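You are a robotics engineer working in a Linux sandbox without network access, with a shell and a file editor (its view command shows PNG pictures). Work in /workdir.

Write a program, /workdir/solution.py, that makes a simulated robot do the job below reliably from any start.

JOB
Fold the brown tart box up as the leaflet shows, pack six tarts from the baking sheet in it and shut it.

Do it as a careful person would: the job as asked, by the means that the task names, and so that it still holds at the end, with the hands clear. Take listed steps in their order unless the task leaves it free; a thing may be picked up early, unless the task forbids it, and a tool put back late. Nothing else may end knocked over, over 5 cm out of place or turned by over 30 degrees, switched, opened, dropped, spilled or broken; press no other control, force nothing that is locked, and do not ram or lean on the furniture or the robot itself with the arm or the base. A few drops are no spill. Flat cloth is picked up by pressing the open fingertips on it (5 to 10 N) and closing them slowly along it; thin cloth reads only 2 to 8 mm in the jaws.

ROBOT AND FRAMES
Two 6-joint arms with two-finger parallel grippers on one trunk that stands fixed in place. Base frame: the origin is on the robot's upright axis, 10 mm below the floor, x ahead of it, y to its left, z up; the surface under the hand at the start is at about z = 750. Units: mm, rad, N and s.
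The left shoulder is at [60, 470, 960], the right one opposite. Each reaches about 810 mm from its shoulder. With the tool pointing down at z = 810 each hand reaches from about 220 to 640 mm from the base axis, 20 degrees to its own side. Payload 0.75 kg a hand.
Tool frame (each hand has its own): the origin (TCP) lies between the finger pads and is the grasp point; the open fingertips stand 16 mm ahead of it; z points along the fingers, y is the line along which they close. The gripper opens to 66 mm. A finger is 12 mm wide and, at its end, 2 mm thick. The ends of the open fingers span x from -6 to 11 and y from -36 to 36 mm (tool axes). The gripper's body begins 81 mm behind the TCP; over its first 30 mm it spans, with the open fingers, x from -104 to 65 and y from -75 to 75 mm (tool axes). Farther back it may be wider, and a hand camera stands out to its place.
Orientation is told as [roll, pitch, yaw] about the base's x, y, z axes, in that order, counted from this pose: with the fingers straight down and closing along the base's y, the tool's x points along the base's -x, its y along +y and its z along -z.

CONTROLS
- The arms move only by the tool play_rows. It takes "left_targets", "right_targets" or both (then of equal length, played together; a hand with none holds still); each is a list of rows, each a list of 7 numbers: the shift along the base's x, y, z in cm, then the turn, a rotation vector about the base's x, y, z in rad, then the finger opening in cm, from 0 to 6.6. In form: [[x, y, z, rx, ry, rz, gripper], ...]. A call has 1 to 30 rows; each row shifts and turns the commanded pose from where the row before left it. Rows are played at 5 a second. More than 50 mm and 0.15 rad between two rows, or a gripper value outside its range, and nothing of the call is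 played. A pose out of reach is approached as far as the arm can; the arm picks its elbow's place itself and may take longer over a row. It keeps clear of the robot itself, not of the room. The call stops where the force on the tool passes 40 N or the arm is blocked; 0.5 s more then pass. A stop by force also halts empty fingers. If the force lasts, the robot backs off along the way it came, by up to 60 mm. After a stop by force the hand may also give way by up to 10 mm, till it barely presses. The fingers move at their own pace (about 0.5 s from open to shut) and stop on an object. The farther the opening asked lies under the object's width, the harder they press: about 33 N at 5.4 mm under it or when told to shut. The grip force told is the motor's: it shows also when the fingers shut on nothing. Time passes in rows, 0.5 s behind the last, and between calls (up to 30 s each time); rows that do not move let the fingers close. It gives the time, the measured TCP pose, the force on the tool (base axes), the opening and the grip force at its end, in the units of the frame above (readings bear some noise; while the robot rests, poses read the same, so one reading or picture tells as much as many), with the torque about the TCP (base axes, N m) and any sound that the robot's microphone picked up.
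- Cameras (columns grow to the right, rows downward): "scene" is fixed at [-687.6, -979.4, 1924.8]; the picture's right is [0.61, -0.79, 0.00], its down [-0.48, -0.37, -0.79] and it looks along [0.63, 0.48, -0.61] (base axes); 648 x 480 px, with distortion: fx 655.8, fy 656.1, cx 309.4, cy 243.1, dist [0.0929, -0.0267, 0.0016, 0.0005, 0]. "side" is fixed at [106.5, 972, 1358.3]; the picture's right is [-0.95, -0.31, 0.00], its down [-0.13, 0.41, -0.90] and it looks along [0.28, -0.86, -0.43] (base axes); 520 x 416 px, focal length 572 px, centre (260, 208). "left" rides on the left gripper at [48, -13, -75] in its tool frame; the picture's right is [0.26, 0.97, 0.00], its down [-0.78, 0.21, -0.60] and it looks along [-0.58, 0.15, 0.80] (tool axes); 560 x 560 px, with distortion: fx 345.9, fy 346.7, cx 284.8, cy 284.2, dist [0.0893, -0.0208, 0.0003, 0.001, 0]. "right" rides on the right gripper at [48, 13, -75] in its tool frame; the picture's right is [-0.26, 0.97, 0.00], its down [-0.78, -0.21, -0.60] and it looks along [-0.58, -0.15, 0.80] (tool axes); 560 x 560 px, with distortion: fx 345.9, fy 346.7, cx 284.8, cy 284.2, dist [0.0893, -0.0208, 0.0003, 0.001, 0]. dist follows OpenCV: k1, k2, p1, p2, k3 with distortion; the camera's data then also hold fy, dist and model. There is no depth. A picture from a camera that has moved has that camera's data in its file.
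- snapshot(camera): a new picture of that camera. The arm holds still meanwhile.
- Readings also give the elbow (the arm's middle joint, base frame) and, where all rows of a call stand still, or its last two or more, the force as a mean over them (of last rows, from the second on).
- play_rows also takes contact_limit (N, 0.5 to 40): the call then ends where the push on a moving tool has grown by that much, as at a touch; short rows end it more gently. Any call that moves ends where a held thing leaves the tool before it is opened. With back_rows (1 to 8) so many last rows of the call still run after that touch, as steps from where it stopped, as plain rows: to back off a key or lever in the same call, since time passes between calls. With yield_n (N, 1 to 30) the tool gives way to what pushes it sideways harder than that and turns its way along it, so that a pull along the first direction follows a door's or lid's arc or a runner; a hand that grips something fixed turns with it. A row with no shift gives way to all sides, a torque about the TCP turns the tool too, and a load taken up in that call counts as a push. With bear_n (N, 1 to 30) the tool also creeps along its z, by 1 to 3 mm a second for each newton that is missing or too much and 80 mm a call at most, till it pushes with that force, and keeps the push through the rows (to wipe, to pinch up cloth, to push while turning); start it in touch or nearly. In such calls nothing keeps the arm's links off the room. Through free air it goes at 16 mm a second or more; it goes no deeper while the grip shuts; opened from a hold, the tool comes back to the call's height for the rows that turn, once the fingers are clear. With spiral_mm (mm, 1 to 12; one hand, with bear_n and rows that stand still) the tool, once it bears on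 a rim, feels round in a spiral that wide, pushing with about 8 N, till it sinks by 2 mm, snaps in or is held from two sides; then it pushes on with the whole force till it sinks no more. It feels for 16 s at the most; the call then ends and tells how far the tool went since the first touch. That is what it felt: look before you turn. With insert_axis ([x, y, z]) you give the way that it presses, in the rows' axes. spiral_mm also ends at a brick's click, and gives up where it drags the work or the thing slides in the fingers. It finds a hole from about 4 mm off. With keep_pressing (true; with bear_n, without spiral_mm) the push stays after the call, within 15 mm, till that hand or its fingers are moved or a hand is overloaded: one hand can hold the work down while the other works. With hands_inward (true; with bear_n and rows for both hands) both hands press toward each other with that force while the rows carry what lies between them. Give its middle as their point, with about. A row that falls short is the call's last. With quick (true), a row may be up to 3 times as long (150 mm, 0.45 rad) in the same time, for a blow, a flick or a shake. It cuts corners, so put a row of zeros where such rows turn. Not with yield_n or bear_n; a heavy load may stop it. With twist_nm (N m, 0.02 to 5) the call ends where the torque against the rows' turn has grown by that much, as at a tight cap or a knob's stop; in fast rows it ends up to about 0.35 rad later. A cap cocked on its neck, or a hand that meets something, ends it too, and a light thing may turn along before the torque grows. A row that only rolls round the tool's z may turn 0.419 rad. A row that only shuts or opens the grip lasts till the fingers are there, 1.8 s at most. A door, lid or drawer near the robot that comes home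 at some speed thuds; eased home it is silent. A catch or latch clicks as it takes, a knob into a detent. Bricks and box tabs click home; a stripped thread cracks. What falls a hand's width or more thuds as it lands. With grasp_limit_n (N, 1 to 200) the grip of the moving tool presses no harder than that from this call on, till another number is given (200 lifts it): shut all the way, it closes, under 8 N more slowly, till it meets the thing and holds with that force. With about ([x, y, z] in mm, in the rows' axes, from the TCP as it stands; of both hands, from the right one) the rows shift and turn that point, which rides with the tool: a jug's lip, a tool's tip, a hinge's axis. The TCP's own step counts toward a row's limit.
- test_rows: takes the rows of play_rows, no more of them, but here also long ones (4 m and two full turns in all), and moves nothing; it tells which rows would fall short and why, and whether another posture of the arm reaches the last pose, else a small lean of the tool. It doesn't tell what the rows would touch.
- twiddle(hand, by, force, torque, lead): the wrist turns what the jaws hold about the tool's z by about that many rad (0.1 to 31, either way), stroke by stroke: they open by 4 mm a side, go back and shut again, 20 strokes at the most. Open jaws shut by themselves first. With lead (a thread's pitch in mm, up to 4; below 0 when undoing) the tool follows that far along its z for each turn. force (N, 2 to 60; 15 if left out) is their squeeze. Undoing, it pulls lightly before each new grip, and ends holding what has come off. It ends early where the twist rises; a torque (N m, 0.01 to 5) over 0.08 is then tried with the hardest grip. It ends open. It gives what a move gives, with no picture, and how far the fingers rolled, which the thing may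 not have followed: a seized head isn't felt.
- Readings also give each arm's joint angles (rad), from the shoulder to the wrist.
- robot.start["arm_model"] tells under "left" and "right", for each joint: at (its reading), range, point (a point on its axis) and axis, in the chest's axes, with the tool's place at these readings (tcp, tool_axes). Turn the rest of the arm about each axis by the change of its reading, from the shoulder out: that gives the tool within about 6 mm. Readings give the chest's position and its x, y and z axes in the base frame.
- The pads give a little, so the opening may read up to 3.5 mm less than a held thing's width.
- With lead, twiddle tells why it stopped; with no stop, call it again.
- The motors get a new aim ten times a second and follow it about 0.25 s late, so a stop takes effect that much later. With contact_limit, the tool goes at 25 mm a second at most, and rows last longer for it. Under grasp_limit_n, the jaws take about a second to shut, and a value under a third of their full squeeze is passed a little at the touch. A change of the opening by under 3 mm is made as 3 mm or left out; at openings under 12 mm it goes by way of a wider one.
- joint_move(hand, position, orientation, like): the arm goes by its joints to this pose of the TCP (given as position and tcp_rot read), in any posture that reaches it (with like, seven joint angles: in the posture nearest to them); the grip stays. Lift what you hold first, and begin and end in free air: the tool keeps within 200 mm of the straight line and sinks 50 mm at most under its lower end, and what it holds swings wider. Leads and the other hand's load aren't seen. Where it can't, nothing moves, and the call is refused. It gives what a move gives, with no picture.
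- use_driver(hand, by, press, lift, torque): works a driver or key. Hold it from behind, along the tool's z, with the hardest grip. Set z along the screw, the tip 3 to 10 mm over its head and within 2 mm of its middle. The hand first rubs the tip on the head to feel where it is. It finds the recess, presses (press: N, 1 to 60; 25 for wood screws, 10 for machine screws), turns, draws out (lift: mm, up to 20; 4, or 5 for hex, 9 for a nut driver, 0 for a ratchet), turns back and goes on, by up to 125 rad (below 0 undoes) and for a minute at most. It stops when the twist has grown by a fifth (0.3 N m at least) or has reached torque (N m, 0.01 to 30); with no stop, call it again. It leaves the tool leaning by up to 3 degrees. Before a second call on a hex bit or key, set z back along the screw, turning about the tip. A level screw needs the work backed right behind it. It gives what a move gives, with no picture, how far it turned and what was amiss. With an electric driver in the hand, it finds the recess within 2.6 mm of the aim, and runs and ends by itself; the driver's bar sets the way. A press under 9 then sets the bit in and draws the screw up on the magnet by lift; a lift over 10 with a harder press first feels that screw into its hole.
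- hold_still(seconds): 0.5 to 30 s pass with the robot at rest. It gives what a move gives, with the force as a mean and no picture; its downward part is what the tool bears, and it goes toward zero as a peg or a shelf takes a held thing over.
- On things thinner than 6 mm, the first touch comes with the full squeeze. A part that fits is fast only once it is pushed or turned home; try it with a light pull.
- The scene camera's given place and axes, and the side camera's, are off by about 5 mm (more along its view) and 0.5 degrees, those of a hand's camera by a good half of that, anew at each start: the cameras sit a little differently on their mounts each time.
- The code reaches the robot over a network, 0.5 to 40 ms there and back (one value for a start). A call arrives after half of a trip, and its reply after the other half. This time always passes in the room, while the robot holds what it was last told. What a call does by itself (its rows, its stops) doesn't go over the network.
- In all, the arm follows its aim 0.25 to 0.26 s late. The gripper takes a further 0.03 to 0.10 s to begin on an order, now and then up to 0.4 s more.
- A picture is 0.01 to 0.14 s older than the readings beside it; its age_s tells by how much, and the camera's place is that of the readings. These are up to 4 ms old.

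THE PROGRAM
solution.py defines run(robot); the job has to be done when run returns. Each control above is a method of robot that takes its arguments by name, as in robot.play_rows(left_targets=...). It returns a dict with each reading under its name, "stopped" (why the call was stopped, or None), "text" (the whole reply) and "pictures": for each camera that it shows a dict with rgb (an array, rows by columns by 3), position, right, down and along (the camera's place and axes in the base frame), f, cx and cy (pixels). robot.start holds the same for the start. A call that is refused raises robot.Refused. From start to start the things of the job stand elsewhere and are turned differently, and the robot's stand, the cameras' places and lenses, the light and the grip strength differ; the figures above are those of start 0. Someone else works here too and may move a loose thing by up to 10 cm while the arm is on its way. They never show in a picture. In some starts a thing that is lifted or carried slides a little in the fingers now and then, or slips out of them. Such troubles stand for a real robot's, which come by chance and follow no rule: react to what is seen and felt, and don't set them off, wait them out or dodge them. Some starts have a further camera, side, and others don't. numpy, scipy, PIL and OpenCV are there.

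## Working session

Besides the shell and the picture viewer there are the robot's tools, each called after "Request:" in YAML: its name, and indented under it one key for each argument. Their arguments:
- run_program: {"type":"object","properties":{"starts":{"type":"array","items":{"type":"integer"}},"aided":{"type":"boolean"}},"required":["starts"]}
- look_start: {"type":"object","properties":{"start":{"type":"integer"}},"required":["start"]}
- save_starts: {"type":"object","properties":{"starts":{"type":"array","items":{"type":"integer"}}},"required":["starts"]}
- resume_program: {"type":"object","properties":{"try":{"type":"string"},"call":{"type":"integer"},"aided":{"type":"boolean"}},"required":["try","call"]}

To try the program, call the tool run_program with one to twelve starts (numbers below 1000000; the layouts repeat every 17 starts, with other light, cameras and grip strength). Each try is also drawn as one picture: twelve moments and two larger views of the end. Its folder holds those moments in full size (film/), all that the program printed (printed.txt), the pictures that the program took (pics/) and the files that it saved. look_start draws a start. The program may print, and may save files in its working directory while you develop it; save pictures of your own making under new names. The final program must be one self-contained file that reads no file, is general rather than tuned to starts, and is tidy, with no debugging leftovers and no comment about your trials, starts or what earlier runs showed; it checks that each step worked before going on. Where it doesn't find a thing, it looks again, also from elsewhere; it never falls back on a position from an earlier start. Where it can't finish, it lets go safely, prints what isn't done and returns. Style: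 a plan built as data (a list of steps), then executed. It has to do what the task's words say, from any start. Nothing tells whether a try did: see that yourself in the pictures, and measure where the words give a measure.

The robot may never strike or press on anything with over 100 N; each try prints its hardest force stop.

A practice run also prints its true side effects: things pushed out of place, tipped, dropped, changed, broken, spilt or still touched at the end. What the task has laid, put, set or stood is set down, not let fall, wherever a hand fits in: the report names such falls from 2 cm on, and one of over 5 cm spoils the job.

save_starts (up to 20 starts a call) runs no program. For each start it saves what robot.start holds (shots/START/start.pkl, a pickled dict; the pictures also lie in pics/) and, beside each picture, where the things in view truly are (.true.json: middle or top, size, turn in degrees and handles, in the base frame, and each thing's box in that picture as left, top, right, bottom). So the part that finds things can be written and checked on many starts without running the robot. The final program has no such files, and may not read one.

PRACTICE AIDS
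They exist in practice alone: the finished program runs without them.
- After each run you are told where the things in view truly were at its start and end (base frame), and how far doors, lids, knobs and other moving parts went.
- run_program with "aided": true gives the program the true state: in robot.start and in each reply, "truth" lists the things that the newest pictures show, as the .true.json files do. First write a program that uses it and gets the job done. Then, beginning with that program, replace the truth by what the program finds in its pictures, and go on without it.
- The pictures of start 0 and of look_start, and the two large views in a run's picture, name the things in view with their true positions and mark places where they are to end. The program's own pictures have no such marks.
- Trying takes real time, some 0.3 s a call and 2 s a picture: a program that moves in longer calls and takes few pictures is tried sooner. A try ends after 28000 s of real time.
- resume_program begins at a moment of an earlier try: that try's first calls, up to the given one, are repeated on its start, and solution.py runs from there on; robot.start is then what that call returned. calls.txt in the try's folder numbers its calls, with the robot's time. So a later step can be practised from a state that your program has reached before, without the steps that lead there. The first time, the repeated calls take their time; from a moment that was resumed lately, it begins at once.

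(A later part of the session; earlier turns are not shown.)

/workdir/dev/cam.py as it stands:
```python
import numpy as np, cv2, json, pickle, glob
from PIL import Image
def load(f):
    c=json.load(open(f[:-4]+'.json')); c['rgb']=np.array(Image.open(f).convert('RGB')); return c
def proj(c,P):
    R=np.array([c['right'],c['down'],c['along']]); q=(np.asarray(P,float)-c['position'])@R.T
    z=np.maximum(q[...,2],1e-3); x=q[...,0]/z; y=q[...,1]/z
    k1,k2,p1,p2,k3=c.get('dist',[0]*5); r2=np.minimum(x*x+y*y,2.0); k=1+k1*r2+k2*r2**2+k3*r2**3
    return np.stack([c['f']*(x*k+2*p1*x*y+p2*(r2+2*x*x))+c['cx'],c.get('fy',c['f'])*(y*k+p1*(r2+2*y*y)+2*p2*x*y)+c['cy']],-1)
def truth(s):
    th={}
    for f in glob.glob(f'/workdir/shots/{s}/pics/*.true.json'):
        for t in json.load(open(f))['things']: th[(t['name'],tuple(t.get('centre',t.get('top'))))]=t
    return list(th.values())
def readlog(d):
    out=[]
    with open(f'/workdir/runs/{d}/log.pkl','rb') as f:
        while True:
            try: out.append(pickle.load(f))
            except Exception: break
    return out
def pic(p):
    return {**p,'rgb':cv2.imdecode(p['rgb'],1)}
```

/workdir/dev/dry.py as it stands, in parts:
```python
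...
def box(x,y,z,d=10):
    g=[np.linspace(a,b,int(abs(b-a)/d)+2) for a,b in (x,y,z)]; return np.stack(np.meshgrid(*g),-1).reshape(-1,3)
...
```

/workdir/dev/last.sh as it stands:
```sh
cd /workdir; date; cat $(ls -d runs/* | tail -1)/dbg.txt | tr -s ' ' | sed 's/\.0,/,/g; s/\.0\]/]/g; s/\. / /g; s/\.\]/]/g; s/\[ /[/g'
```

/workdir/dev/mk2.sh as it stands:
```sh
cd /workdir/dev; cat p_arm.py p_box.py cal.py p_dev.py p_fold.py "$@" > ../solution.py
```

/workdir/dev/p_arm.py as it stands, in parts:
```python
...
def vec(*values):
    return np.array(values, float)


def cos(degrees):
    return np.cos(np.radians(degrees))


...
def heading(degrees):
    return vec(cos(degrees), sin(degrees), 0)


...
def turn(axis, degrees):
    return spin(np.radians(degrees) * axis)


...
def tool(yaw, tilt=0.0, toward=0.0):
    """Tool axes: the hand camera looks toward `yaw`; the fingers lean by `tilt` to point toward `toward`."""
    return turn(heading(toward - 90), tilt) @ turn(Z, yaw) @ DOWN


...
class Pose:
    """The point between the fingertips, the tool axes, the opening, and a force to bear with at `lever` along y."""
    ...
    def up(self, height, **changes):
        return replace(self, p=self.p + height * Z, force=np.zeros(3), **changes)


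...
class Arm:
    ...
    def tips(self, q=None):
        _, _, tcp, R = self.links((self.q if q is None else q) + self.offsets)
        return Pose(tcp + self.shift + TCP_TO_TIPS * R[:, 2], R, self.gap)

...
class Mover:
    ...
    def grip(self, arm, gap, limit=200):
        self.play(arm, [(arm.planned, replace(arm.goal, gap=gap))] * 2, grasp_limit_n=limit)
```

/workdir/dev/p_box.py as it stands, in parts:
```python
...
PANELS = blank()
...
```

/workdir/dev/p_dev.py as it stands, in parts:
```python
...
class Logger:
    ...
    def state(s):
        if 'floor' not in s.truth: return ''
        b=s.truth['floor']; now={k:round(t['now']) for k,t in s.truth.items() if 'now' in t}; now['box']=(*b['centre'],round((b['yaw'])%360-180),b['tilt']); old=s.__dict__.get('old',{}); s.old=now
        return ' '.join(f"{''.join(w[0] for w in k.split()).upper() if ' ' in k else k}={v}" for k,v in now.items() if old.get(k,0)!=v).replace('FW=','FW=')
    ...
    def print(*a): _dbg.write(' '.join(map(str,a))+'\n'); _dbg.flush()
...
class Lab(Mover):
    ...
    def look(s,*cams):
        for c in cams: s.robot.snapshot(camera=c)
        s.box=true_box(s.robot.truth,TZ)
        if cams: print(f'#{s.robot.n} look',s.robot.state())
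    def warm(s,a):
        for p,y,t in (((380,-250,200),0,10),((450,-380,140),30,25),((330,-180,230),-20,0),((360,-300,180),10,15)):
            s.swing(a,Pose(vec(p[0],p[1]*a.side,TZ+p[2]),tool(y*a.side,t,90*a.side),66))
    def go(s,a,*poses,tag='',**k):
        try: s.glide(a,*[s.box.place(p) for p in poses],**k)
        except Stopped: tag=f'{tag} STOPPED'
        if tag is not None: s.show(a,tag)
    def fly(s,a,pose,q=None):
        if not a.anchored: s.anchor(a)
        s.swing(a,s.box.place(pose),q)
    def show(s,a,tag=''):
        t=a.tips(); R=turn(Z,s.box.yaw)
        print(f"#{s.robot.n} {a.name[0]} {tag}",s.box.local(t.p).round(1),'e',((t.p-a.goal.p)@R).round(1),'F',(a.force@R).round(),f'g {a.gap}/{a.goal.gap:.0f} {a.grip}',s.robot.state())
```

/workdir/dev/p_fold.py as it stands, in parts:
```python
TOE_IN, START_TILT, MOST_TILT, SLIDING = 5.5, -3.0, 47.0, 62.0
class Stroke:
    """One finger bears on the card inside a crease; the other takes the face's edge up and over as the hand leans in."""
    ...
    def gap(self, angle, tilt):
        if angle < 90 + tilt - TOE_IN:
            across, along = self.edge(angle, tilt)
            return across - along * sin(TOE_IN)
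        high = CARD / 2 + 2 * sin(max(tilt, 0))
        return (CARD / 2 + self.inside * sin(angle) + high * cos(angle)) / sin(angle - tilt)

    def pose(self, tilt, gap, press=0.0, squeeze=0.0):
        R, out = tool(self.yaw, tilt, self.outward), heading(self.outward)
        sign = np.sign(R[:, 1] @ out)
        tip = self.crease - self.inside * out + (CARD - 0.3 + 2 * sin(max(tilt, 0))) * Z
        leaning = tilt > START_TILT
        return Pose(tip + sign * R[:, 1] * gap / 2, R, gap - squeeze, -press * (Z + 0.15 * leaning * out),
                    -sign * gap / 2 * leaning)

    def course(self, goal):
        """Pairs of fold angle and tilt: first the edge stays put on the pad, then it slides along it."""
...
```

```bash
sh /workdir/dev/last.sh
```

```text
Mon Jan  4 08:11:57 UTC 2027
#8 look box=(398, -130, 742, 2, 0)
-- far side 0.0
#11 r down [131.3 -20.7 1.5] e [0.1 -0.7 0.5] F [-12 -5 18] g 65.3/66 0.1 
#12 r grip 59.3 [132.3 -20.9 1.5] e [1.1 -0.9 0.5] F [-4 -3 20] g 56.9/53 12.9 box=(401, -130, 742, 2, 0)
#13 r [30 24] [126.3 -21.9 13 ] e [-1.8 -1.9 -1.5] F [9 4 13] g 49.4/50 0.0 box=(400, -130, 742, 1, 0)
#14 r [54 46] [119 -22.4 19.6] e [-2.3 -2.4 -3.3] F [6 1 15] g 44.1/46 0.1 
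#15 r free [137.5 -20.5 83.3] e [1.7 -0.5 0.6] F [-15 -9 -0] g 65.5/66 0.0 box=(399, -130, 742, 1, 0)
-- far side 0.2
#18 r down [131.5 -21.1 1.9] e [0.3 -1.1 0.9] F [-8 -3 19] g 64.5/66 0.0 
#19 r grip 59.2 [132.6 -21.2 1.9] e [1.4 -1.2 0.9] F [-5 -3 19] g 56.5/53 9.0 box=(402, -130, 742, 1, 0)
#20 r [30 24] [126.4 -22.2 13 ] e [-1.7 -2.2 -1.6] F [9 4 14] g 47.2/49 0.0 box=(401, -130, 742, 1, 0)
#21 r [54 46] [120.7 -22.6 20.7] e [-0.6 -2.6 -2.2] F [6 2 16] g 46.6/45 0.0 
#22 r free [137 -20.8 82.8] e [1 -0.8 0.1] F [-15 -10 -1] g 64.9/66 0.1 box=(400, -130, 742, 1, 0)
-- far side 0.1
#25 r down [133 -21.3 1.8] e [1.8 -1.3 0.8] F [-7 -3 17] g 64.5/66 0.0 
#26 r grip 59.3 [133.1 -21.6 1.8] e [1.9 -1.6 0.8] F [-7 -4 18] g 56.1/53 8.8 box=(404, -130, 742, 1, 0)
#27 r [30 24] [126.7 -22.2 12.7] e [-1.5 -2.2 -1.7] F [9 5 13] g 47.0/49 0.0 box=(402, -129, 742, 1, 0)
#28 r [54 46] [120.7 -23.2 20.6] e [-0.6 -3.2 -2.4] F [5 1 17] g 46.2/45 0.0 
#29 r free [136.9 -19.8 83.5] e [0.7 0.2 0.8] F [-15 -9 0] g 64.7/66 0.0 box=(400, -130, 742, 1, 0)
-- far side 0.1
#32 r down [132.6 -21.3 1.5] e [1.4 -1.3 0.5] F [-5 -3 16] g 64.3/66 0.0 
#33 r grip 59.3 [133.9 -21.6 1.9] e [2.7 -1.6 0.9] F [11 7 17] g 54.8/53 3.7 box=(404, -129, 742, 0, 0)
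#34 r [30 24] [127 -23.1 13.2] e [-1.1 -3.1 -1.4] F [11 4 12] g 48.5/48 0.1 FS=1 box=(400, -129, 742, 0, 0)
#35 r [54 47] [119.6 -23.6 19.9] e [-1.6 -3.6 -3.1] F [4 0 16] g 43.9/44 0.0 
#36 r free [138.1 -20.4 84.3] e [1.2 -0.4 1.6] F [-14 -9 -0] g 65.9/66 0.0 box=(398, -130, 742, 0, 0)
-- far side 1.1
#39 r down [132.9 -20.7 1.7] e [1.7 -0.7 0.7] F [5 3 16] g 65.3/66 0.1 
#40 r grip 59.1 [133.8 -21.3 1.7] e [2.6 -1.3 0.7] F [-3 -1 17] g 55.2/53 8.1 box=(402, -129, 742, 0, 0)
#41 r [31 24] [127.1 -23 13.3] e [-1 -3 -1.3] F [10 6 12] g 49.4/48 0.1 FS=2 box=(398, -129, 742, -1, 0)
#42 r [55 47] [119.7 -23.3 20.1] e [-1.5 -3.3 -2.8] F [4 1 15] g 44.5/44 0.0 
#43 r free [137.9 -20.8 83.9] e [1.3 -0.8 1.2] F [-14 -8 0] g 63.8/66 0.1 box=(396, -129, 742, -1, 0)
-- far side 1.6
#46 r down [132.9 -20.8 1.5] e [1.7 -0.8 0.6] F [-0 2 16] g 63.2/66 0.0 
#47 r grip 59.1 [133.2 -21.1 1.7] e [2 -1.1 0.7] F [10 6 15] g 55.2/53 8.7 box=(399, -129, 742, -1, 0)
#48 r [32 24] [126.4 -22.3 12.9] e [-1.7 -2.3 -1.6] F [9 6 12] g 46.8/48 0.0 FS=7 box=(394, -128, 742, -2, 0)
#49 r [56 47] [119.3 -23.1 19.2] e [-1.9 -3.1 -3.7] F [4 0 16] g 41.8/44 0.2 
#50 r free [137.6 -21.7 83.7] e [1 -1.7 1 ] F [-14 -8 0] g 65.9/66 0.1 box=(392, -129, 742, -2, 0)
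#52 look 
-- near side 0.0
#55 r down [-130.8 -1.1 1.2] e [0.5 -1.1 0.2] F [1 4 19] g 65.9/66 0.0 
#56 r grip 59.3 [-128.5 -2.1 1.3] e [2.7 -2.1 0.3] F [0 -2 16] g 59.0/53 9.0 box=(391, -129, 742, -2, 0)
#57 r [30 22] [-125.6 -2.2 13.5] e [2.6 -2.2 -0.9] F [-8 -2 17] g 57.3/52 8.7 NS=28
#58 r [60 50] [-119.9 -2.3 22.9] e [-0.8 -2.3 -1.6] F [-13 -3 26] g 51.0/46 7.0 NS=55
#59 r free [-133.6 -0.6 83.8] e [1.2 -0.6 1.1] F [4 8 -3] g 65.3/66 0.0 NS=23 box=(393, -131, 742, -2, 0)
-- near side 23.4
#62 r down [-125.8 -1.5 1.2] e [0.1 -1.5 0.3] F [-0 -2 18] g 65.5/66 0.4 
#63 r grip 58.0 [-126 -1.6 1.2] e [-0.1 -1.6 0.3] F [-3 -3 18] g 64.3/52 9.3 box=(392, -131, 742, -3, 0)
#64 r [59 22] [-120.7 -2.3 12.6] e [-0.4 -2.3 -1.2] F [-10 -3 20] g 53.1/51 6.3 NS=49 box=(392, -131, 742, -2, 0)
#65 r [95 47] [-111.6 -4.2 19.7] e [-2.6 -4.2 -0.7] F [-15 -6 28] g 42.0/38 14.8 NS=70 box=(402, -131, 742, -2, 0)
#66 r free [-126 -1.3 83.5] e [0.8 -1.3 0.8] F [4 9 -4] g 65.5/66 0.0 NS=33 box=(406, -133, 742, -3, 0)
-- near side 32.9
#69 r down [-119.2 -3.2 2 ] e [3 -3.2 1 ] F [-0 -0 18] g 65.3/66 0.1 
#70 r grip 56.9 [-121.6 -3 1.8] e [0.5 -3 0.9] F [-1 -0 22] g 51.4/51 2.7 NS=35 box=(403, -132, 742, -2, 0)
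#71 r [69 24] [-114.4 -3.7 11 ] e [2.4 -3.7 -1.7] F [-9 -3 17] g 39.7/39 0.0 NS=76
#72 r [99 48] [-106.4 -3.6 14.3] e [2.3 -3.6 -3.5] F [-11 -2 23] g 29.6/31 0.0 NS=107
#73 r free [-128 -1.1 83.6] e [1.5 -1.1 0.9] F [5 8 -2] g 65.9/66 0.0 NS=52 box=(405, -132, 742, -3, 0)
-- near side 51.6
#76 r down [-108.8 -3.3 1.9] e [3.7 -3.3 0.9] F [3 3 20] g 65.7/64 0.0 
#77 r [99 26] [-97.5 -4.3 10.7] e [-1.1 -4.3 -0.6] F [-13 -6 21] g 34.9/35 0.1 NS=97 box=(405, -132, 742, -2, 0)
#78 TEXT stopped in row 11 (right hand): the held thing left the tool; the commanded pose is now the measured one
#78 r [140 43] STOPPED [-89.1 -4.6 10 ] e [0 0 0] F [-3 -4 6] g 16.4/16 2.1 NFE=-1 NS=132 NBE=-1
#79 r free [-113.9 0.8 80.6] e [-0.5 0.8 -2.1] F [4 9 -3] g 65.9/66 0.1 NS=71 box=(412, -130, 742, -3, 0)
#82 look 
-- far wing 0.0
#85 r down [122.4 -223.9 0.9] e [-0.5 0.1 -0.3] F [-2 0 18] g 56.9/57 0.0 
#86 r grip 50.9 [121.2 -223.8 0.9] e [-1.6 0.2 -0.3] F [2 2 20] g 51.7/45 8.8 box=(413, -130, 742, -3, 0)
#87 r [30 21] [118.2 -223.6 12 ] e [-2.1 0.4 -0.5] F [9 2 13] g 49.8/45 9.5 FW=29
#88 r [60 47] [109 -223.8 17.5] e [-3.6 0.2 -3.4] F [8 1 17] g 40.1/39 0.0 FW=11 box=(410, -130, 742, -3, 0)
#89 r free [129 -224.4 82 ] e [-1 -0.4 -0.7] F [-11 -2 0] g 64.3/66 0.0 box=(407, -131, 742, -2, 0)
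-- far wing 11.4
#92 r down [115.1 -221.9 1 ] e [-1.3 2.1 0 ] F [-0 -0 17] g 63.8/66 0.0 
#93 r grip 59.8 [114.8 -222.1 0.9] e [-1.6 1.9 -0.1] F [0 0 21] g 58.6/54 8.6 box=(409, -131, 742, -2, 0)
#94 r [47 22] [108.9 -222.7 12.3] e [-3.3 1.3 -1.1] F [11 4 12] g 51.2/48 4.5 FW=43 box=(407, -131, 742, -3, 0)
#95 r [83 48] [98.2 -223.3 18.5] e [-3.9 0.7 -2.2] F [7 1 20] g 38.9/37 4.1 FW=58 box=(401, -129, 742, -5, 0)
#96 r free [117.9 -226 82.3] e [-2.2 -2 -0.4] F [-10 -2 1] g 65.9/66 0.0 FW=26 box=(399, -130, 742, -5, 0)
-- far wing 25.5
#99 r down [112.4 -225.7 1.2] e [-1.1 -1.7 0.3] F [-3 -0 18] g 65.5/66 0.0 
#100 r grip 58.3 [112.4 -226 1.1] e [-1.1 -2 0.2] F [-0 1 19] g 59.6/52 8.5 box=(400, -130, 742, -4, 0)
#101 r [92 36] [98.1 -225.9 14.8] e [-2.1 -1.9 -1 ] F [7 -2 14] g 38.9/38 0.1 FW=75 box=(395, -127, 742, -6, 0)
#102 TEXT stopped in row 9 (right hand): the force on the tool passed its limit at 45 N (the readings are from after the stop); the commanded pose is now the me
#102 r [150 43] STOPPED [93.9 -225.1 21.2] e [0 0 0] F [-2 -1 -2] g 23.7/24 2.1 FW=87 box=(393, -124, 742, -7, 0)
#103 r free [115.1 -227.5 78.3] e [-1.6 -3.5 -4.4] F [-9 -2 1] g 65.7/66 0.1 FW=40 box=(390, -124, 742, -7, 0)
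#106 look 
-- flap 0.1
#109 r down [0.3 -306.5 1 ] e [0.3 -0.5 -0.2] F [2 1 14] g 56.5/57 0.1 
#110 r grip 50.5 [0.1 -305 1.2] e [0.1 1 -0 ] F [-2 2 16] g 49.8/45 8.7 box=(390, -126, 742, -7, 0)
#111 r [30 22] [0.3 -302.6 11.6] e [0.3 0.8 -0.9] F [-6 -9 17] g 48.1/43 9.3 NS=70 flap=29
#112 r [60 48] [0.4 -296 19.6] e [0.4 -0.1 -1.2] F [-5 -12 29] g 44.3/37 7.6 flap=57
#113 r free [-0.1 -314.1 81.8] e [-0.1 0 -0.9] F [8 2 -4] g 65.7/66 0.1 flap=25 box=(390, -125, 742, -7, 0)
-- flap 25.3
#116 r down [-0.9 -294.5 1 ] e [-0.9 2 0 ] F [-2 1 17] g 65.5/66 0.2 
#117 r grip 58.4 [-1 -294.9 0.9] e [-1 1.6 -0 ] F [2 1 18] g 59.0/52 8.9 box=(389, -128, 742, -7, 0)
#118 r [91 36] [0 -285.3 14.7] e [0 -1.9 -1.1] F [-5 -13 24] g 39.5/38 5.5 flap=78 box=(392, -122, 742, -7, 0)
#119 r [150 43] [-0.2 -262.1 6.9] e [-0.2 8.9 -0.8] F [-2 -5 26] g 10.5/11 0.1 flap=154
#120 r free [1.7 -299.3 82.9] e [1.7 0.7 0.2] F [7 2 -4] g 65.9/66 0.1 flap=79 box=(392, -124, 742, -7, 0)
#122 look 
```

```bash
cd /workdir/dev
cat > x2.py <<'E'
KEY=398; TZ=739.0
def lift(m,name,along,yaw,press,limit,slack,speed,parts,L=None,crease=None,top=47):
    a=m.R; P=PANELS[name]; c=vec(*(crease or P.crease))+along*heading(P.outward+90)[:2]; L=L or P.length; out=P.outward; start=m.box.angles[name]
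    print('--',name,round(start),'press',press,'limit',limit,'slack',slack,'speed',speed)
    d=min(14,60-L*cos(start)); k=Stroke(c,out,L,yaw,start,d); G=min(66,d+L*cos(start)+6)
    p=k.pose(START_TILT,G); m.fly(a,p.up(60)); m.go(a,p.up(8),tag=None); m.go(a,p,k.pose(START_TILT,G,press),speed=4,tag=None)
    g=k.gap(start,START_TILT)
    m.grip(a,g-6,limit); m.show(a,f'grip {g:.1f}'); k.crease=k.crease+heading(out)*((G-a.gap)/2+a.gap-g); k.inside+=a.gap-g
    C=[c for c in k.course(140) if c[1]<=top]
    for part in np.array_split(np.array(C),parts):
        m.go(a,*[k.pose(t,k.gap(f,t),press,slack) for f,t in part],speed=speed,tag=str(part[-1].round()),grasp_limit_n=limit)
    f,t=C[-1]
    m.go(a,k.pose(t,k.gap(f,t),5),k.pose(t*.5,66,2),k.pose(t*.4,66).up(10),k.pose(0,66).up(60),speed=12,tag=None,grasp_limit_n=200); m.look(); print(m.robot.state())
    return m.box.angles[name]>3
def run(robot):
    m=Lab(robot); m.warm(m.R)
    for name,al,yaw in (('far side',-20,90),('far wing',0,90),('flap',0,0),('near wing',0,90),('near side',0,90)):
        c=PANELS[name].crease; m.fly(m.R,Pose(vec(*c,150),tool(yaw),66)); m.look('right')
        for v in ((24,8,7,10,2),(24,11,7,15,1),(28,6,7,10,2)):
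            if lift(m,name,al,yaw,*v): break
    m.look('right','scene')
E
sh mk2.sh x2.py && python3 dry.py 5 | tail -5
```

```text
ok 118 calls 234 s
```

Request:
run_program:
  starts: [5]
  aided: true

```text
start 5: the program ran to its end; ended at 191 s after 79 calls; force stops 2, the hardest at 40 N; side effects: none; picture: runs/020_start5/film.png
truly, at the start (base frame, mm): brown tart box middle [398.0, -130.0, 742.0], turned -178.0 degrees; tart middle [463.0, 313.0, 754.0], turned 78.0 degrees; brown tart box inside top [398.0, -132.0, 743.0], turned -178.0 degrees; tart middle [568.0, 272.0, 754.0], turned 41.0 degrees; tart middle [594.0, 202.0, 754.0], turned -33.0 degrees; tart middle [543.0, 341.0, 754.0], turned 115.0 degrees; tart middle [515.0, 173.0, 754.0], turned -70.0 degrees; tart middle [489.0, 243.0, 754.0], turned 4.0 degrees; brown tart box front wall middle [395.0, -23.0, 742.0], turned to -0.0 degrees (shut 90.0, open 0.0); brown tart box wall top middle [394.0, 6.0, 742.0], turned to -0.0 degrees (shut 90.0, open 0.0); brown tart box inner wall middle [393.0, 34.0, 742.0], turned to -0.0 degrees (shut 90.0, open 0.0); brown tart box right front ear middle [263.0, -27.0, 742.0], turned to -0.0 degrees (shut 90.0, open 0.0); brown tart box right side middle [266.0, -134.0, 742.0], turned to 0.0 degrees (shut 90.0, open 0.0); baking sheet middle [529.0, 257.0, 745.0], turned 20.0 degrees; brown tart box left front ear middle [527.0, -19.0, 742.0], turned to -0.0 degrees (shut 90.0, open 0.0); brown tart box left side middle [530.0, -126.0, 742.0], turned to 0.0 degrees (shut 90.0, open 0.0)
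truly, at the end (base frame, mm): brown tart box middle [409.0, -125.0, 742.0], turned -177.0 degrees; tart middle [463.0, 313.0, 754.0], turned 78.0 degrees; brown tart box inside top [409.0, -126.0, 743.0], turned -177.0 degrees; tart middle [568.0, 272.0, 754.0], turned 41.0 degrees; tart middle [594.0, 202.0, 754.0], turned -33.0 degrees; tart middle [543.0, 341.0, 754.0], turned 115.0 degrees; tart middle [515.0, 173.0, 754.0], turned -70.0 degrees; tart middle [489.0, 243.0, 754.0], turned 4.0 degrees; brown tart box right side middle [277.0, -131.0, 743.0], turned to 4.1 degrees (shut 90.0, open 0.0); brown tart box right front ear middle [272.0, -24.0, 743.0], turned to 0.0 degrees (shut 90.0, open 0.0); brown tart box right back ear middle [283.0, -238.0, 743.0], turned to 0.0 degrees (shut 90.0, open 0.0); brown tart box front wall middle [404.0, -17.0, 742.0], turned to 0.1 degrees (shut 90.0, open 0.0); brown tart box back wall middle [414.0, -232.0, 742.0], turned to -0.0 degrees (shut 90.0, open 0.0); brown tart box wall top middle [402.0, 11.0, 742.0], turned to 0.0 degrees (shut 90.0, open 0.0); brown tart box right lid wing middle [300.0, -343.0, 749.0], turned to 23.2 degrees (shut 90.0, open 0.0); brown tart box inner wall middle [401.0, 40.0, 742.0], turned to 0.0 degrees (shut 90.0, open 0.0)
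truly, parts that move: brown tart box front wall turns from 90 (shut) to 0 (open) degrees: -0 at the start, -0 to 0.1 on the way, 0.1 at the end; brown tart box wall top turns from 90 (shut) to 0 (open) degrees: -0 at the start, -0 to -0 on the way, 0 at the end; brown tart box inner wall turns from 90 (shut) to 0 (open) degrees: -0 at the start, -0 to -0 on the way, 0 at the end; brown tart box right front ear turns from 90 (shut) to 0 (open) degrees: -0 at the start, -0 to -0 on the way, 0 at the end; brown tart box right side turns from 90 (shut) to 0 (open) degrees: 0 at the start, 0 to 4.1 on the way, 4.1 at the end; brown tart box left front ear turns from 90 (shut) to 0 (open) degrees: -0 at the start, -0 to -0 on the way, 0 at the end; brown tart box left side turns from 90 (shut) to 0 (open) degrees: 0 at the start, 0 to 27.8 on the way, 12.9 at the end; brown tart box back wall turns from 90 (shut) to 0 (open) degrees: -0 at the start, -0 to -0 on the way, -0 at the end
```

```bash
sh /workdir/dev/last.sh
```

```text
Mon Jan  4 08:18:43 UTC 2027
#8 look box=(398, -130, 742, 2, 0)
-- far side 0 press 24 limit 8 slack 7 speed 10
#12 r grip 60.1 [129.9 -19.6 1.4] e [-0.6 0.4 0.4] F [-10 -5 28] g 58.4/54 9.3 box=(399, -131, 742, 2, 0)
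#13 r [30 23] [126.2 -19.9 14.2] e [-1.3 0.1 -0.2] F [15 6 20] g 56.7/50 8.7 FS=28 box=(399, -130, 742, 2, 0)
#14 r [54 44] [116.5 -21.8 19.5] e [-4.2 -1.8 -3.3] F [11 3 22] g 45.6/47 0.1 FS=13

#17 look 
-- far wing 0 press 24 limit 8 slack 7 speed 10
#21 r grip 56.9 [119.8 -224.6 0.8] e [0.2 -0.6 -0.3] F [-1 0 28] g 61.9/51 8.2 
#22 r [36 22] [113 -224.5 12.2] e [-3 -0.5 -2 ] F [10 2 19] g 51.9/52 0.2 
#23 r [66 43] [105.6 -224.7 18.9] e [-2.1 -0.7 -2.9] F [7 -1 23] g 46.2/45 0.0 
box=(400, -130, 742, 2, 0)
-- far wing 0 press 24 limit 11 slack 7 speed 15
#28 r grip 56.9 [119.7 -224.3 0.8] e [0.1 -0.3 -0.3] F [4 2 30] g 55.2/51 8.9 box=(402, -131, 742, 2, 0)
#29 r [60 44] [108.5 -224.8 18.4] e [-1 -0.8 -2.4] F [10 -1 22] g 43.5/41 7.6 FW=50 box=(400, -130, 742, 1, 0)
FW=21 box=(399, -131, 742, 1, 0)
#32 look 
-- flap 0 press 24 limit 8 slack 7 speed 10
#36 r grip 56.5 [-1.2 -304.1 0.6] e [-1.2 -1.3 -0.5] F [0 -0 29] g 60.7/50 7.0 
#37 r [36 22] [-2.1 -296.9 10.9] e [-2.1 2.2 -3.2] F [-8 -8 25] g 48.9/51 0.0 box=(400, -131, 742, 1, 0)
#38 r [66 44] [-2.1 -289 16.3] e [-2.1 1.9 -5.3] F [-1 -11 30] g 40.7/44 0.0 

-- flap 0 press 24 limit 11 slack 7 speed 15
#43 r grip 56.5 [0.2 -305.9 0.6] e [0.2 -3.1 -0.5] F [-3 -2 30] g 54.0/50 10.3 box=(399, -136, 742, 1, 0)
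#44 TEXT stopped in row 12 (right hand): the force on the tool passed its limit at 40 N (the readings are from after the stop); the commanded pose is now the m
#44 r [60 44] STOPPED [0.9 -295.7 18 ] e [0 0 0] F [6 3 -4] g 44.1/44 0.0 flap=23 box=(404, -132, 742, 0, 0)
box=(403, -130, 742, 0, 0)
#48 look 
-- near wing 0 press 24 limit 8 slack 7 speed 10
#52 r grip 56.9 [-122.3 -223.4 1 ] e [-2.7 0.6 -0 ] F [-1 -0 33] g 56.7/51 7.4 box=(402, -130, 742, 0, 0)
#53 r [30 19] [-116.9 -223.3 10.5] e [0.2 0.7 -1.9] F [-15 -2 24] g 48.3/48 0.1 
#54 r [60 42] [-108.4 -224 16.6] e [1.1 0 -4.2] F [-17 -0 31] g 40.9/43 0.1 
box=(405, -130, 742, 0, 0)
-- near wing 0 press 24 limit 11 slack 7 speed 15
#59 r grip 56.9 [-121.6 -223.4 1.2] e [-2 0.6 0.1] F [-1 -0 25] g 52.7/51 4.3 box=(403, -130, 742, 0, 0)
#60 TEXT stopped in row 10 (right hand): the force on the tool passed its limit at 40 N (the readings are from after the stop); the commanded pose is now the m
#60 r [60 46] STOPPED [-109.6 -223.6 17.2] e [0 0 0] F [7 2 -1] g 39.9/40 0.0 NW=23 box=(406, -129, 742, 1, 0)

#64 look 
-- near side 0 press 24 limit 8 slack 7 speed 10
#68 r grip 60.1 [-134.3 -0.7 1.5] e [-3.8 -0.7 0.5] F [-2 -2 35] g 57.8/54 6.6 box=(402, -128, 742, 1, 0)
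#69 r [30 23] [-128.4 -1.8 11.9] e [-0.9 -1.8 -2.5] F [-15 -6 26] g 49.8/49 0.1 box=(403, -128, 742, 1, 0)
#70 r [54 45] [-120.6 -2.2 17.1] e [0.1 -2.2 -5.8] F [-17 -4 33] g 42.0/46 0.0 box=(403, -128, 742, 2, 0)
box=(406, -128, 742, 1, 0)
-- near side 0 press 24 limit 11 slack 7 speed 15
#75 r grip 60.1 [-134.1 -0.6 1.7] e [-3.6 -0.6 0.7] F [-3 -1 29] g 54.0/54 0.0 box=(402, -127, 742, 2, 0)
#76 r [48 42] [-120 -1.4 17.3] e [2.7 -1.4 -3.9] F [-16 -4 33] g 44.7/44 0.0 NS=4 box=(408, -124, 742, 3, 0)
box=(409, -125, 742, 3, 0)
#79 look 
```

```bash
cd /workdir/dev && cat > x3.py <<'E'
KEY=398; TZ=739.0
def lift(m,name,along,yaw,press,limit,speed,L=None,crease=None,top=40):
    a=m.R; P=PANELS[name]; c=vec(*(crease or P.crease))+along*heading(P.outward+90)[:2]; L=L or P.length; out=P.outward; start=m.box.angles[name]
    print('--',name,round(start),'press',press,'limit',limit,'speed',speed)
    d=min(12,59-L); k=Stroke(c,out,L,yaw,start,d); g=k.gap(start,START_TILT); G=min(66,g+8)
    p=replace(k.pose(START_TILT,g),gap=G); m.fly(a,p.up(60)); m.go(a,p.up(8),tag=None)
    m.go(a,p,replace(p,force=-6*Z),speed=3,tag='down')
    e=(a.tips().p-a.goal.p)@turn(Z,m.box.yaw)@heading(out)
    k.crease=k.crease-heading(out)*1.5
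    def at(t,share,gap): q=k.pose(t,g,press); return replace(q,lever=q.lever*share,gap=gap)
    m.go(a,k.pose(START_TILT,g,6),k.pose(START_TILT,g,6),at(-2.9,.3,g),speed=4,tag=f'close {g:.1f}',grasp_limit_n=limit)
    C=[c for c in k.course(140) if c[1]<=top]
    m.go(a,at(-2.8,.5,g-9),at(-2.6,.7,g-9),at(-2.3,.9,g-9),at(-1.5,1,g-9),at(0,1,g-9),*[k.pose(t,k.gap(f,t),press-t/12,9) for f,t in C],speed=speed,tag=str(np.round(C[-1])),grasp_limit_n=limit)
    f,t=C[-1]
    m.go(a,k.pose(t,k.gap(f,t),5),k.pose(t*.5,66,2),k.pose(t*.4,66).up(10),k.pose(0,66).up(60),speed=12,tag='free',grasp_limit_n=200); m.look()
    return m.box.angles[name]>3
def run(robot):
    m=Lab(robot); m.warm(m.R)
    for name,al,yaw in (('far side',-20,90),('far wing',0,90),('flap',0,0),('near wing',0,90),('near side',0,90),('wall top',0,0)):
        c=PANELS[name].crease; m.fly(m.R,Pose(vec(*c,150)*[1,.8,1],tool(yaw),66)); m.look('right')
        for v in ((19,9,15),(19,11,15),(19,7,15)):
            if lift(m,name,al-40*(name=='wall top'),yaw,*v,L=54.1 if name=='wall top' else None) if name!='wall top' else lift(m,name,-20,yaw,*v,L=54.1): break
    m.look('right','scene')
E
sh mk2.sh x3.py && python3 dry.py 5 | tail -5
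```

```text
Traceback (most recent call last):
  File "/workdir/dev/dry.py", line 44, in <module>
    M=runpy.run_path('/workdir/solution.py'); f=Fake(int(sys.argv[1])); M['run'](f); print('ok',f.n,'calls',round(f.t),'s')
                                                                        ~~~~~~~~^^^
  File "/workdir/solution.py", line 454, in run
    if lift(m,name,al-40*(name=='wall top'),yaw,*v,L=54.1 if name=='wall top' else None) if name!='wall top' else lift(m,name,-20,yaw,*v,L=54.1): break
                                                                                                                  ~~~~^^^^^^^^^^^^^^^^^^^^^^^^^^
  File "/workdir/solution.py", line 438, in lift
    p=replace(k.pose(START_TILT,g),gap=G); m.fly(a,p.up(60)); m.go(a,p.up(8),tag=None)
                                           ~~~~~^^^^^^^^^^^^
  File "/workdir/solution.py", line 381, in fly
    s.swing(a,s.box.place(pose),q)
    ~~~~~~~^^^^^^^^^^^^^^^^^^^^^^^
  File "/workdir/solution.py", line 240, in swing
    start, q = arm.planned, arm.solve(pose, USUAL_POSTURE) if q is None else q
                            ~~~~~~~~~^^^^^^^^^^^^^^^^^^^^^
  File "/workdir/solution.py", line 129, in solve
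    return self.joints(pose.p - TCP_TO_TIPS * pose.R[:, 2] - self.shift, pose.R, near) - self.offsets
           ~~~~~~~~~~~^^^^^^^^^^^^^^^^^^^^^^^^^^^^^^^^^^^^^^^^^^^^^^^^^^^^^^^^^^^^^^^^
  File "/workdir/solution.py", line 111, in joints
    raise Unreachable
<run_path>.Unreachable
```

```bash
cd /workdir/dev && sed -i "s/,('wall top',0,0)):/):/" x3.py && sh mk2.sh x3.py && python3 dry.py 5 | tail -5
```

```text
ok 108 calls 233 s
```

Request:
run_program:
  starts: [5]
  aided: true

```text
start 5: the program ran to its end; ended at 102 s after 49 calls; force stops 0; side effects: none; picture: runs/021_start5/film.png
truly, at the start (base frame, mm): brown tart box middle [398.0, -130.0, 742.0], turned -178.0 degrees; tart middle [463.0, 313.0, 754.0], turned 78.0 degrees; brown tart box inside top [398.0, -132.0, 743.0], turned -178.0 degrees; tart middle [568.0, 272.0, 754.0], turned 41.0 degrees; tart middle [594.0, 202.0, 754.0], turned -33.0 degrees; tart middle [543.0, 341.0, 754.0], turned 115.0 degrees; tart middle [515.0, 173.0, 754.0], turned -70.0 degrees; tart middle [489.0, 243.0, 754.0], turned 4.0 degrees; brown tart box front wall middle [395.0, -23.0, 742.0], turned to -0.0 degrees (shut 90.0, open 0.0); brown tart box wall top middle [394.0, 6.0, 742.0], turned to -0.0 degrees (shut 90.0, open 0.0); brown tart box inner wall middle [393.0, 34.0, 742.0], turned to -0.0 degrees (shut 90.0, open 0.0); brown tart box right front ear middle [263.0, -27.0, 742.0], turned to -0.0 degrees (shut 90.0, open 0.0); brown tart box right side middle [266.0, -134.0, 742.0], turned to 0.0 degrees (shut 90.0, open 0.0); baking sheet middle [529.0, 257.0, 745.0], turned 20.0 degrees; brown tart box left front ear middle [527.0, -19.0, 742.0], turned to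 -0.0 degrees (shut 90.0, open 0.0); brown tart box left side middle [530.0, -126.0, 742.0], turned to 0.0 degrees (shut 90.0, open 0.0)
truly, at the end (base frame, mm): brown tart box middle [394.0, -127.0, 742.0], turned 180.0 degrees; tart middle [463.0, 313.0, 754.0], turned 78.0 degrees; brown tart box inside top [394.0, -128.0, 743.0], turned 180.0 degrees; tart middle [568.0, 272.0, 754.0], turned 41.0 degrees; tart middle [594.0, 202.0, 754.0], turned -33.0 degrees; tart middle [543.0, 341.0, 754.0], turned 115.0 degrees; tart middle [515.0, 173.0, 754.0], turned -70.0 degrees; tart middle [489.0, 243.0, 754.0], turned 4.0 degrees; brown tart box right side middle [263.0, -127.0, 750.0], turned to 18.0 degrees (shut 90.0, open 0.0); brown tart box right back ear middle [263.0, -233.0, 749.0], turned to 0.0 degrees (shut 90.0, open 0.0); brown tart box right front ear middle [263.0, -19.0, 749.0], turned to 0.0 degrees (shut 90.0, open 0.0); brown tart box back wall middle [394.0, -234.0, 742.0], turned to -0.0 degrees (shut 90.0, open 0.0); brown tart box front wall middle [394.0, -19.0, 742.0], turned to 0.0 degrees (shut 90.0, open 0.0); brown tart box wall top middle [394.0, 9.0, 742.0], turned to 0.0 degrees (shut 90.0, open 0.0); brown tart box right lid wing middle [274.0, -339.0, 749.0], turned to 23.5 degrees (shut 90.0, open 0.0); brown tart box inner wall middle [394.0, 38.0, 742.0], turned to -0.0 degrees (shut 90.0, open 0.0)
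truly, parts that move: brown tart box front wall turns from 90 (shut) to 0 (open) degrees: -0 at the start, -0 to 0.1 on the way, 0 at the end; brown tart box wall top turns from 90 (shut) to 0 (open) degrees: -0 at the start, -0 to -0 on the way, 0 at the end; brown tart box inner wall turns from 90 (shut) to 0 (open) degrees: -0 at the start, -0 to -0 on the way, -0 at the end; brown tart box right front ear turns from 90 (shut) to 0 (open) degrees: -0 at the start, -0 to -0 on the way, 0 at the end; brown tart box right side turns from 90 (shut) to 0 (open) degrees: 0 at the start, 0 to 45.5 on the way, 18 at the end; brown tart box left front ear turns from 90 (shut) to 0 (open) degrees: -0 at the start, -0 to -0 on the way, 0 at the end; brown tart box left side turns from 90 (shut) to 0 (open) degrees: 0 at the start, 0 to 3.5 on the way, 3.5 at the end; brown tart box back wall turns from 90 (shut) to 0 (open) degrees: -0 at the start, -0.1 to -0 on the way, -0 at the end
```

```bash
sh /workdir/dev/last.sh
```

```text
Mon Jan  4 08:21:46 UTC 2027
#8 look box=(398, -130, 742, 2, 0)
-- far side 0 press 19 limit 9 speed 15
#11 r down [128.1 -19.5 1.7] e [-0 0.5 0.5] F [6 6 12] g 65.3/66 0.1 
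#12 r close 59.1 [128.2 -19.8 1.7] e [1.6 0.2 0.5] F [11 6 16] g 59.0/59 2.4 
#13 r [48 38] [115.4 -21.1 17.9] e [-3.4 -1.1 -3.1] F [5 2 15] g 46.0/46 0.0 FS=4 box=(396, -130, 742, 1, 0)
#14 r free [128.7 -20.3 62.4] e [-1.4 -0.3 -0.3] F [-13 -7 1] g 65.9/66 0.0 box=(395, -130, 742, 1, 0)
#16 look 
-- far wing 0 press 19 limit 9 speed 15
#19 r down [117.9 -224.5 1.2] e [0.2 -0.5 -0.1] F [-1 1 11] g 62.2/63 0.0 
#20 r close 54.9 [118.5 -224.6 1.3] e [2.4 -0.6 -0 ] F [9 1 15] g 58.0/55 8.6 FW=1 box=(396, -130, 742, 2, 0)
#21 TEXT stopped in row 26 (right hand): the held thing left the tool; the commanded pose is now the measured one
#21 r [54 39] STOPPED [106.5 -224.4 16.2] e [0 0 0] F [-1 1 3] g 39.9/40 0.0 FW=20 box=(394, -129, 742, 1, 0)
#22 r free [118.3 -223.4 58.8] e [-3.4 0.6 -3.9] F [-10 -2 1] g 65.9/66 0.0 box=(392, -130, 742, 0, 0)
#25 look 
-- flap 0 press 19 limit 9 speed 15
#28 r down [-0.7 -301.4 1.2] e [-0.7 -0.6 -0.1] F [-1 2 15] g 62.8/62 0.0 
#29 r close 54.5 [-0.6 -302.3 0.9] e [-0.6 -3 -0.4] F [-2 -6 21] g 53.1/54 0.1 
#30 r [54 39] [-1.6 -292.8 17.7] e [-1.6 -1.6 -1.6] F [1 -10 22] g 47.9/40 6.4 flap=48 box=(394, -128, 742, 0, 0)
#31 r free [-0.5 -305.8 62.4] e [-0.5 -0.7 -0.3] F [8 0 -5] g 65.7/66 0.2 flap=20 box=(394, -127, 742, 0, 0)
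#33 look 
-- near wing 0 press 19 limit 9 speed 15
#36 r down [-118 -226.1 1.3] e [-0.4 -2.1 0 ] F [2 1 26] g 62.8/63 0.5 
#37 r close 54.9 [-118.9 -225.9 1.2] e [-2.8 -1.9 -0.1] F [-10 -4 28] g 56.1/55 0.9 box=(393, -127, 742, 0, 0)
#38 r [54 39] [-110.2 -226 19 ] e [-2.3 -2 -0.5] F [-12 -2 26] g 50.2/40 6.1 NW=54
#39 r free [-121.8 -223.9 62.8] e [-0.1 0.1 0.1] F [6 3 -3] g 65.9/66 0.0 NW=24 box=(394, -127, 742, 0, 0)
#41 look 
-- near side 0 press 19 limit 9 speed 15
#44 r down [-128.3 -0.1 1.2] e [-0.2 -0.1 0.1] F [-0 1 13] g 65.7/66 0.0 
#45 r close 59.1 [-127.6 -0.2 1.2] e [-1 -0.2 0 ] F [-11 -7 22] g 63.4/59 7.3 
#46 r [48 38] [-118.7 -0.6 20.3] e [0 -0.6 -0.7] F [-11 -1 22] g 56.7/46 6.1 NS=46 box=(394, -126, 742, 0, 0)
#47 r free [-130.7 -0.9 61 ] e [-0.6 -0.9 -1.7] F [6 8 -3] g 65.7/66 0.0 NS=18 box=(394, -127, 742, 0, 0)
#49 look 
```

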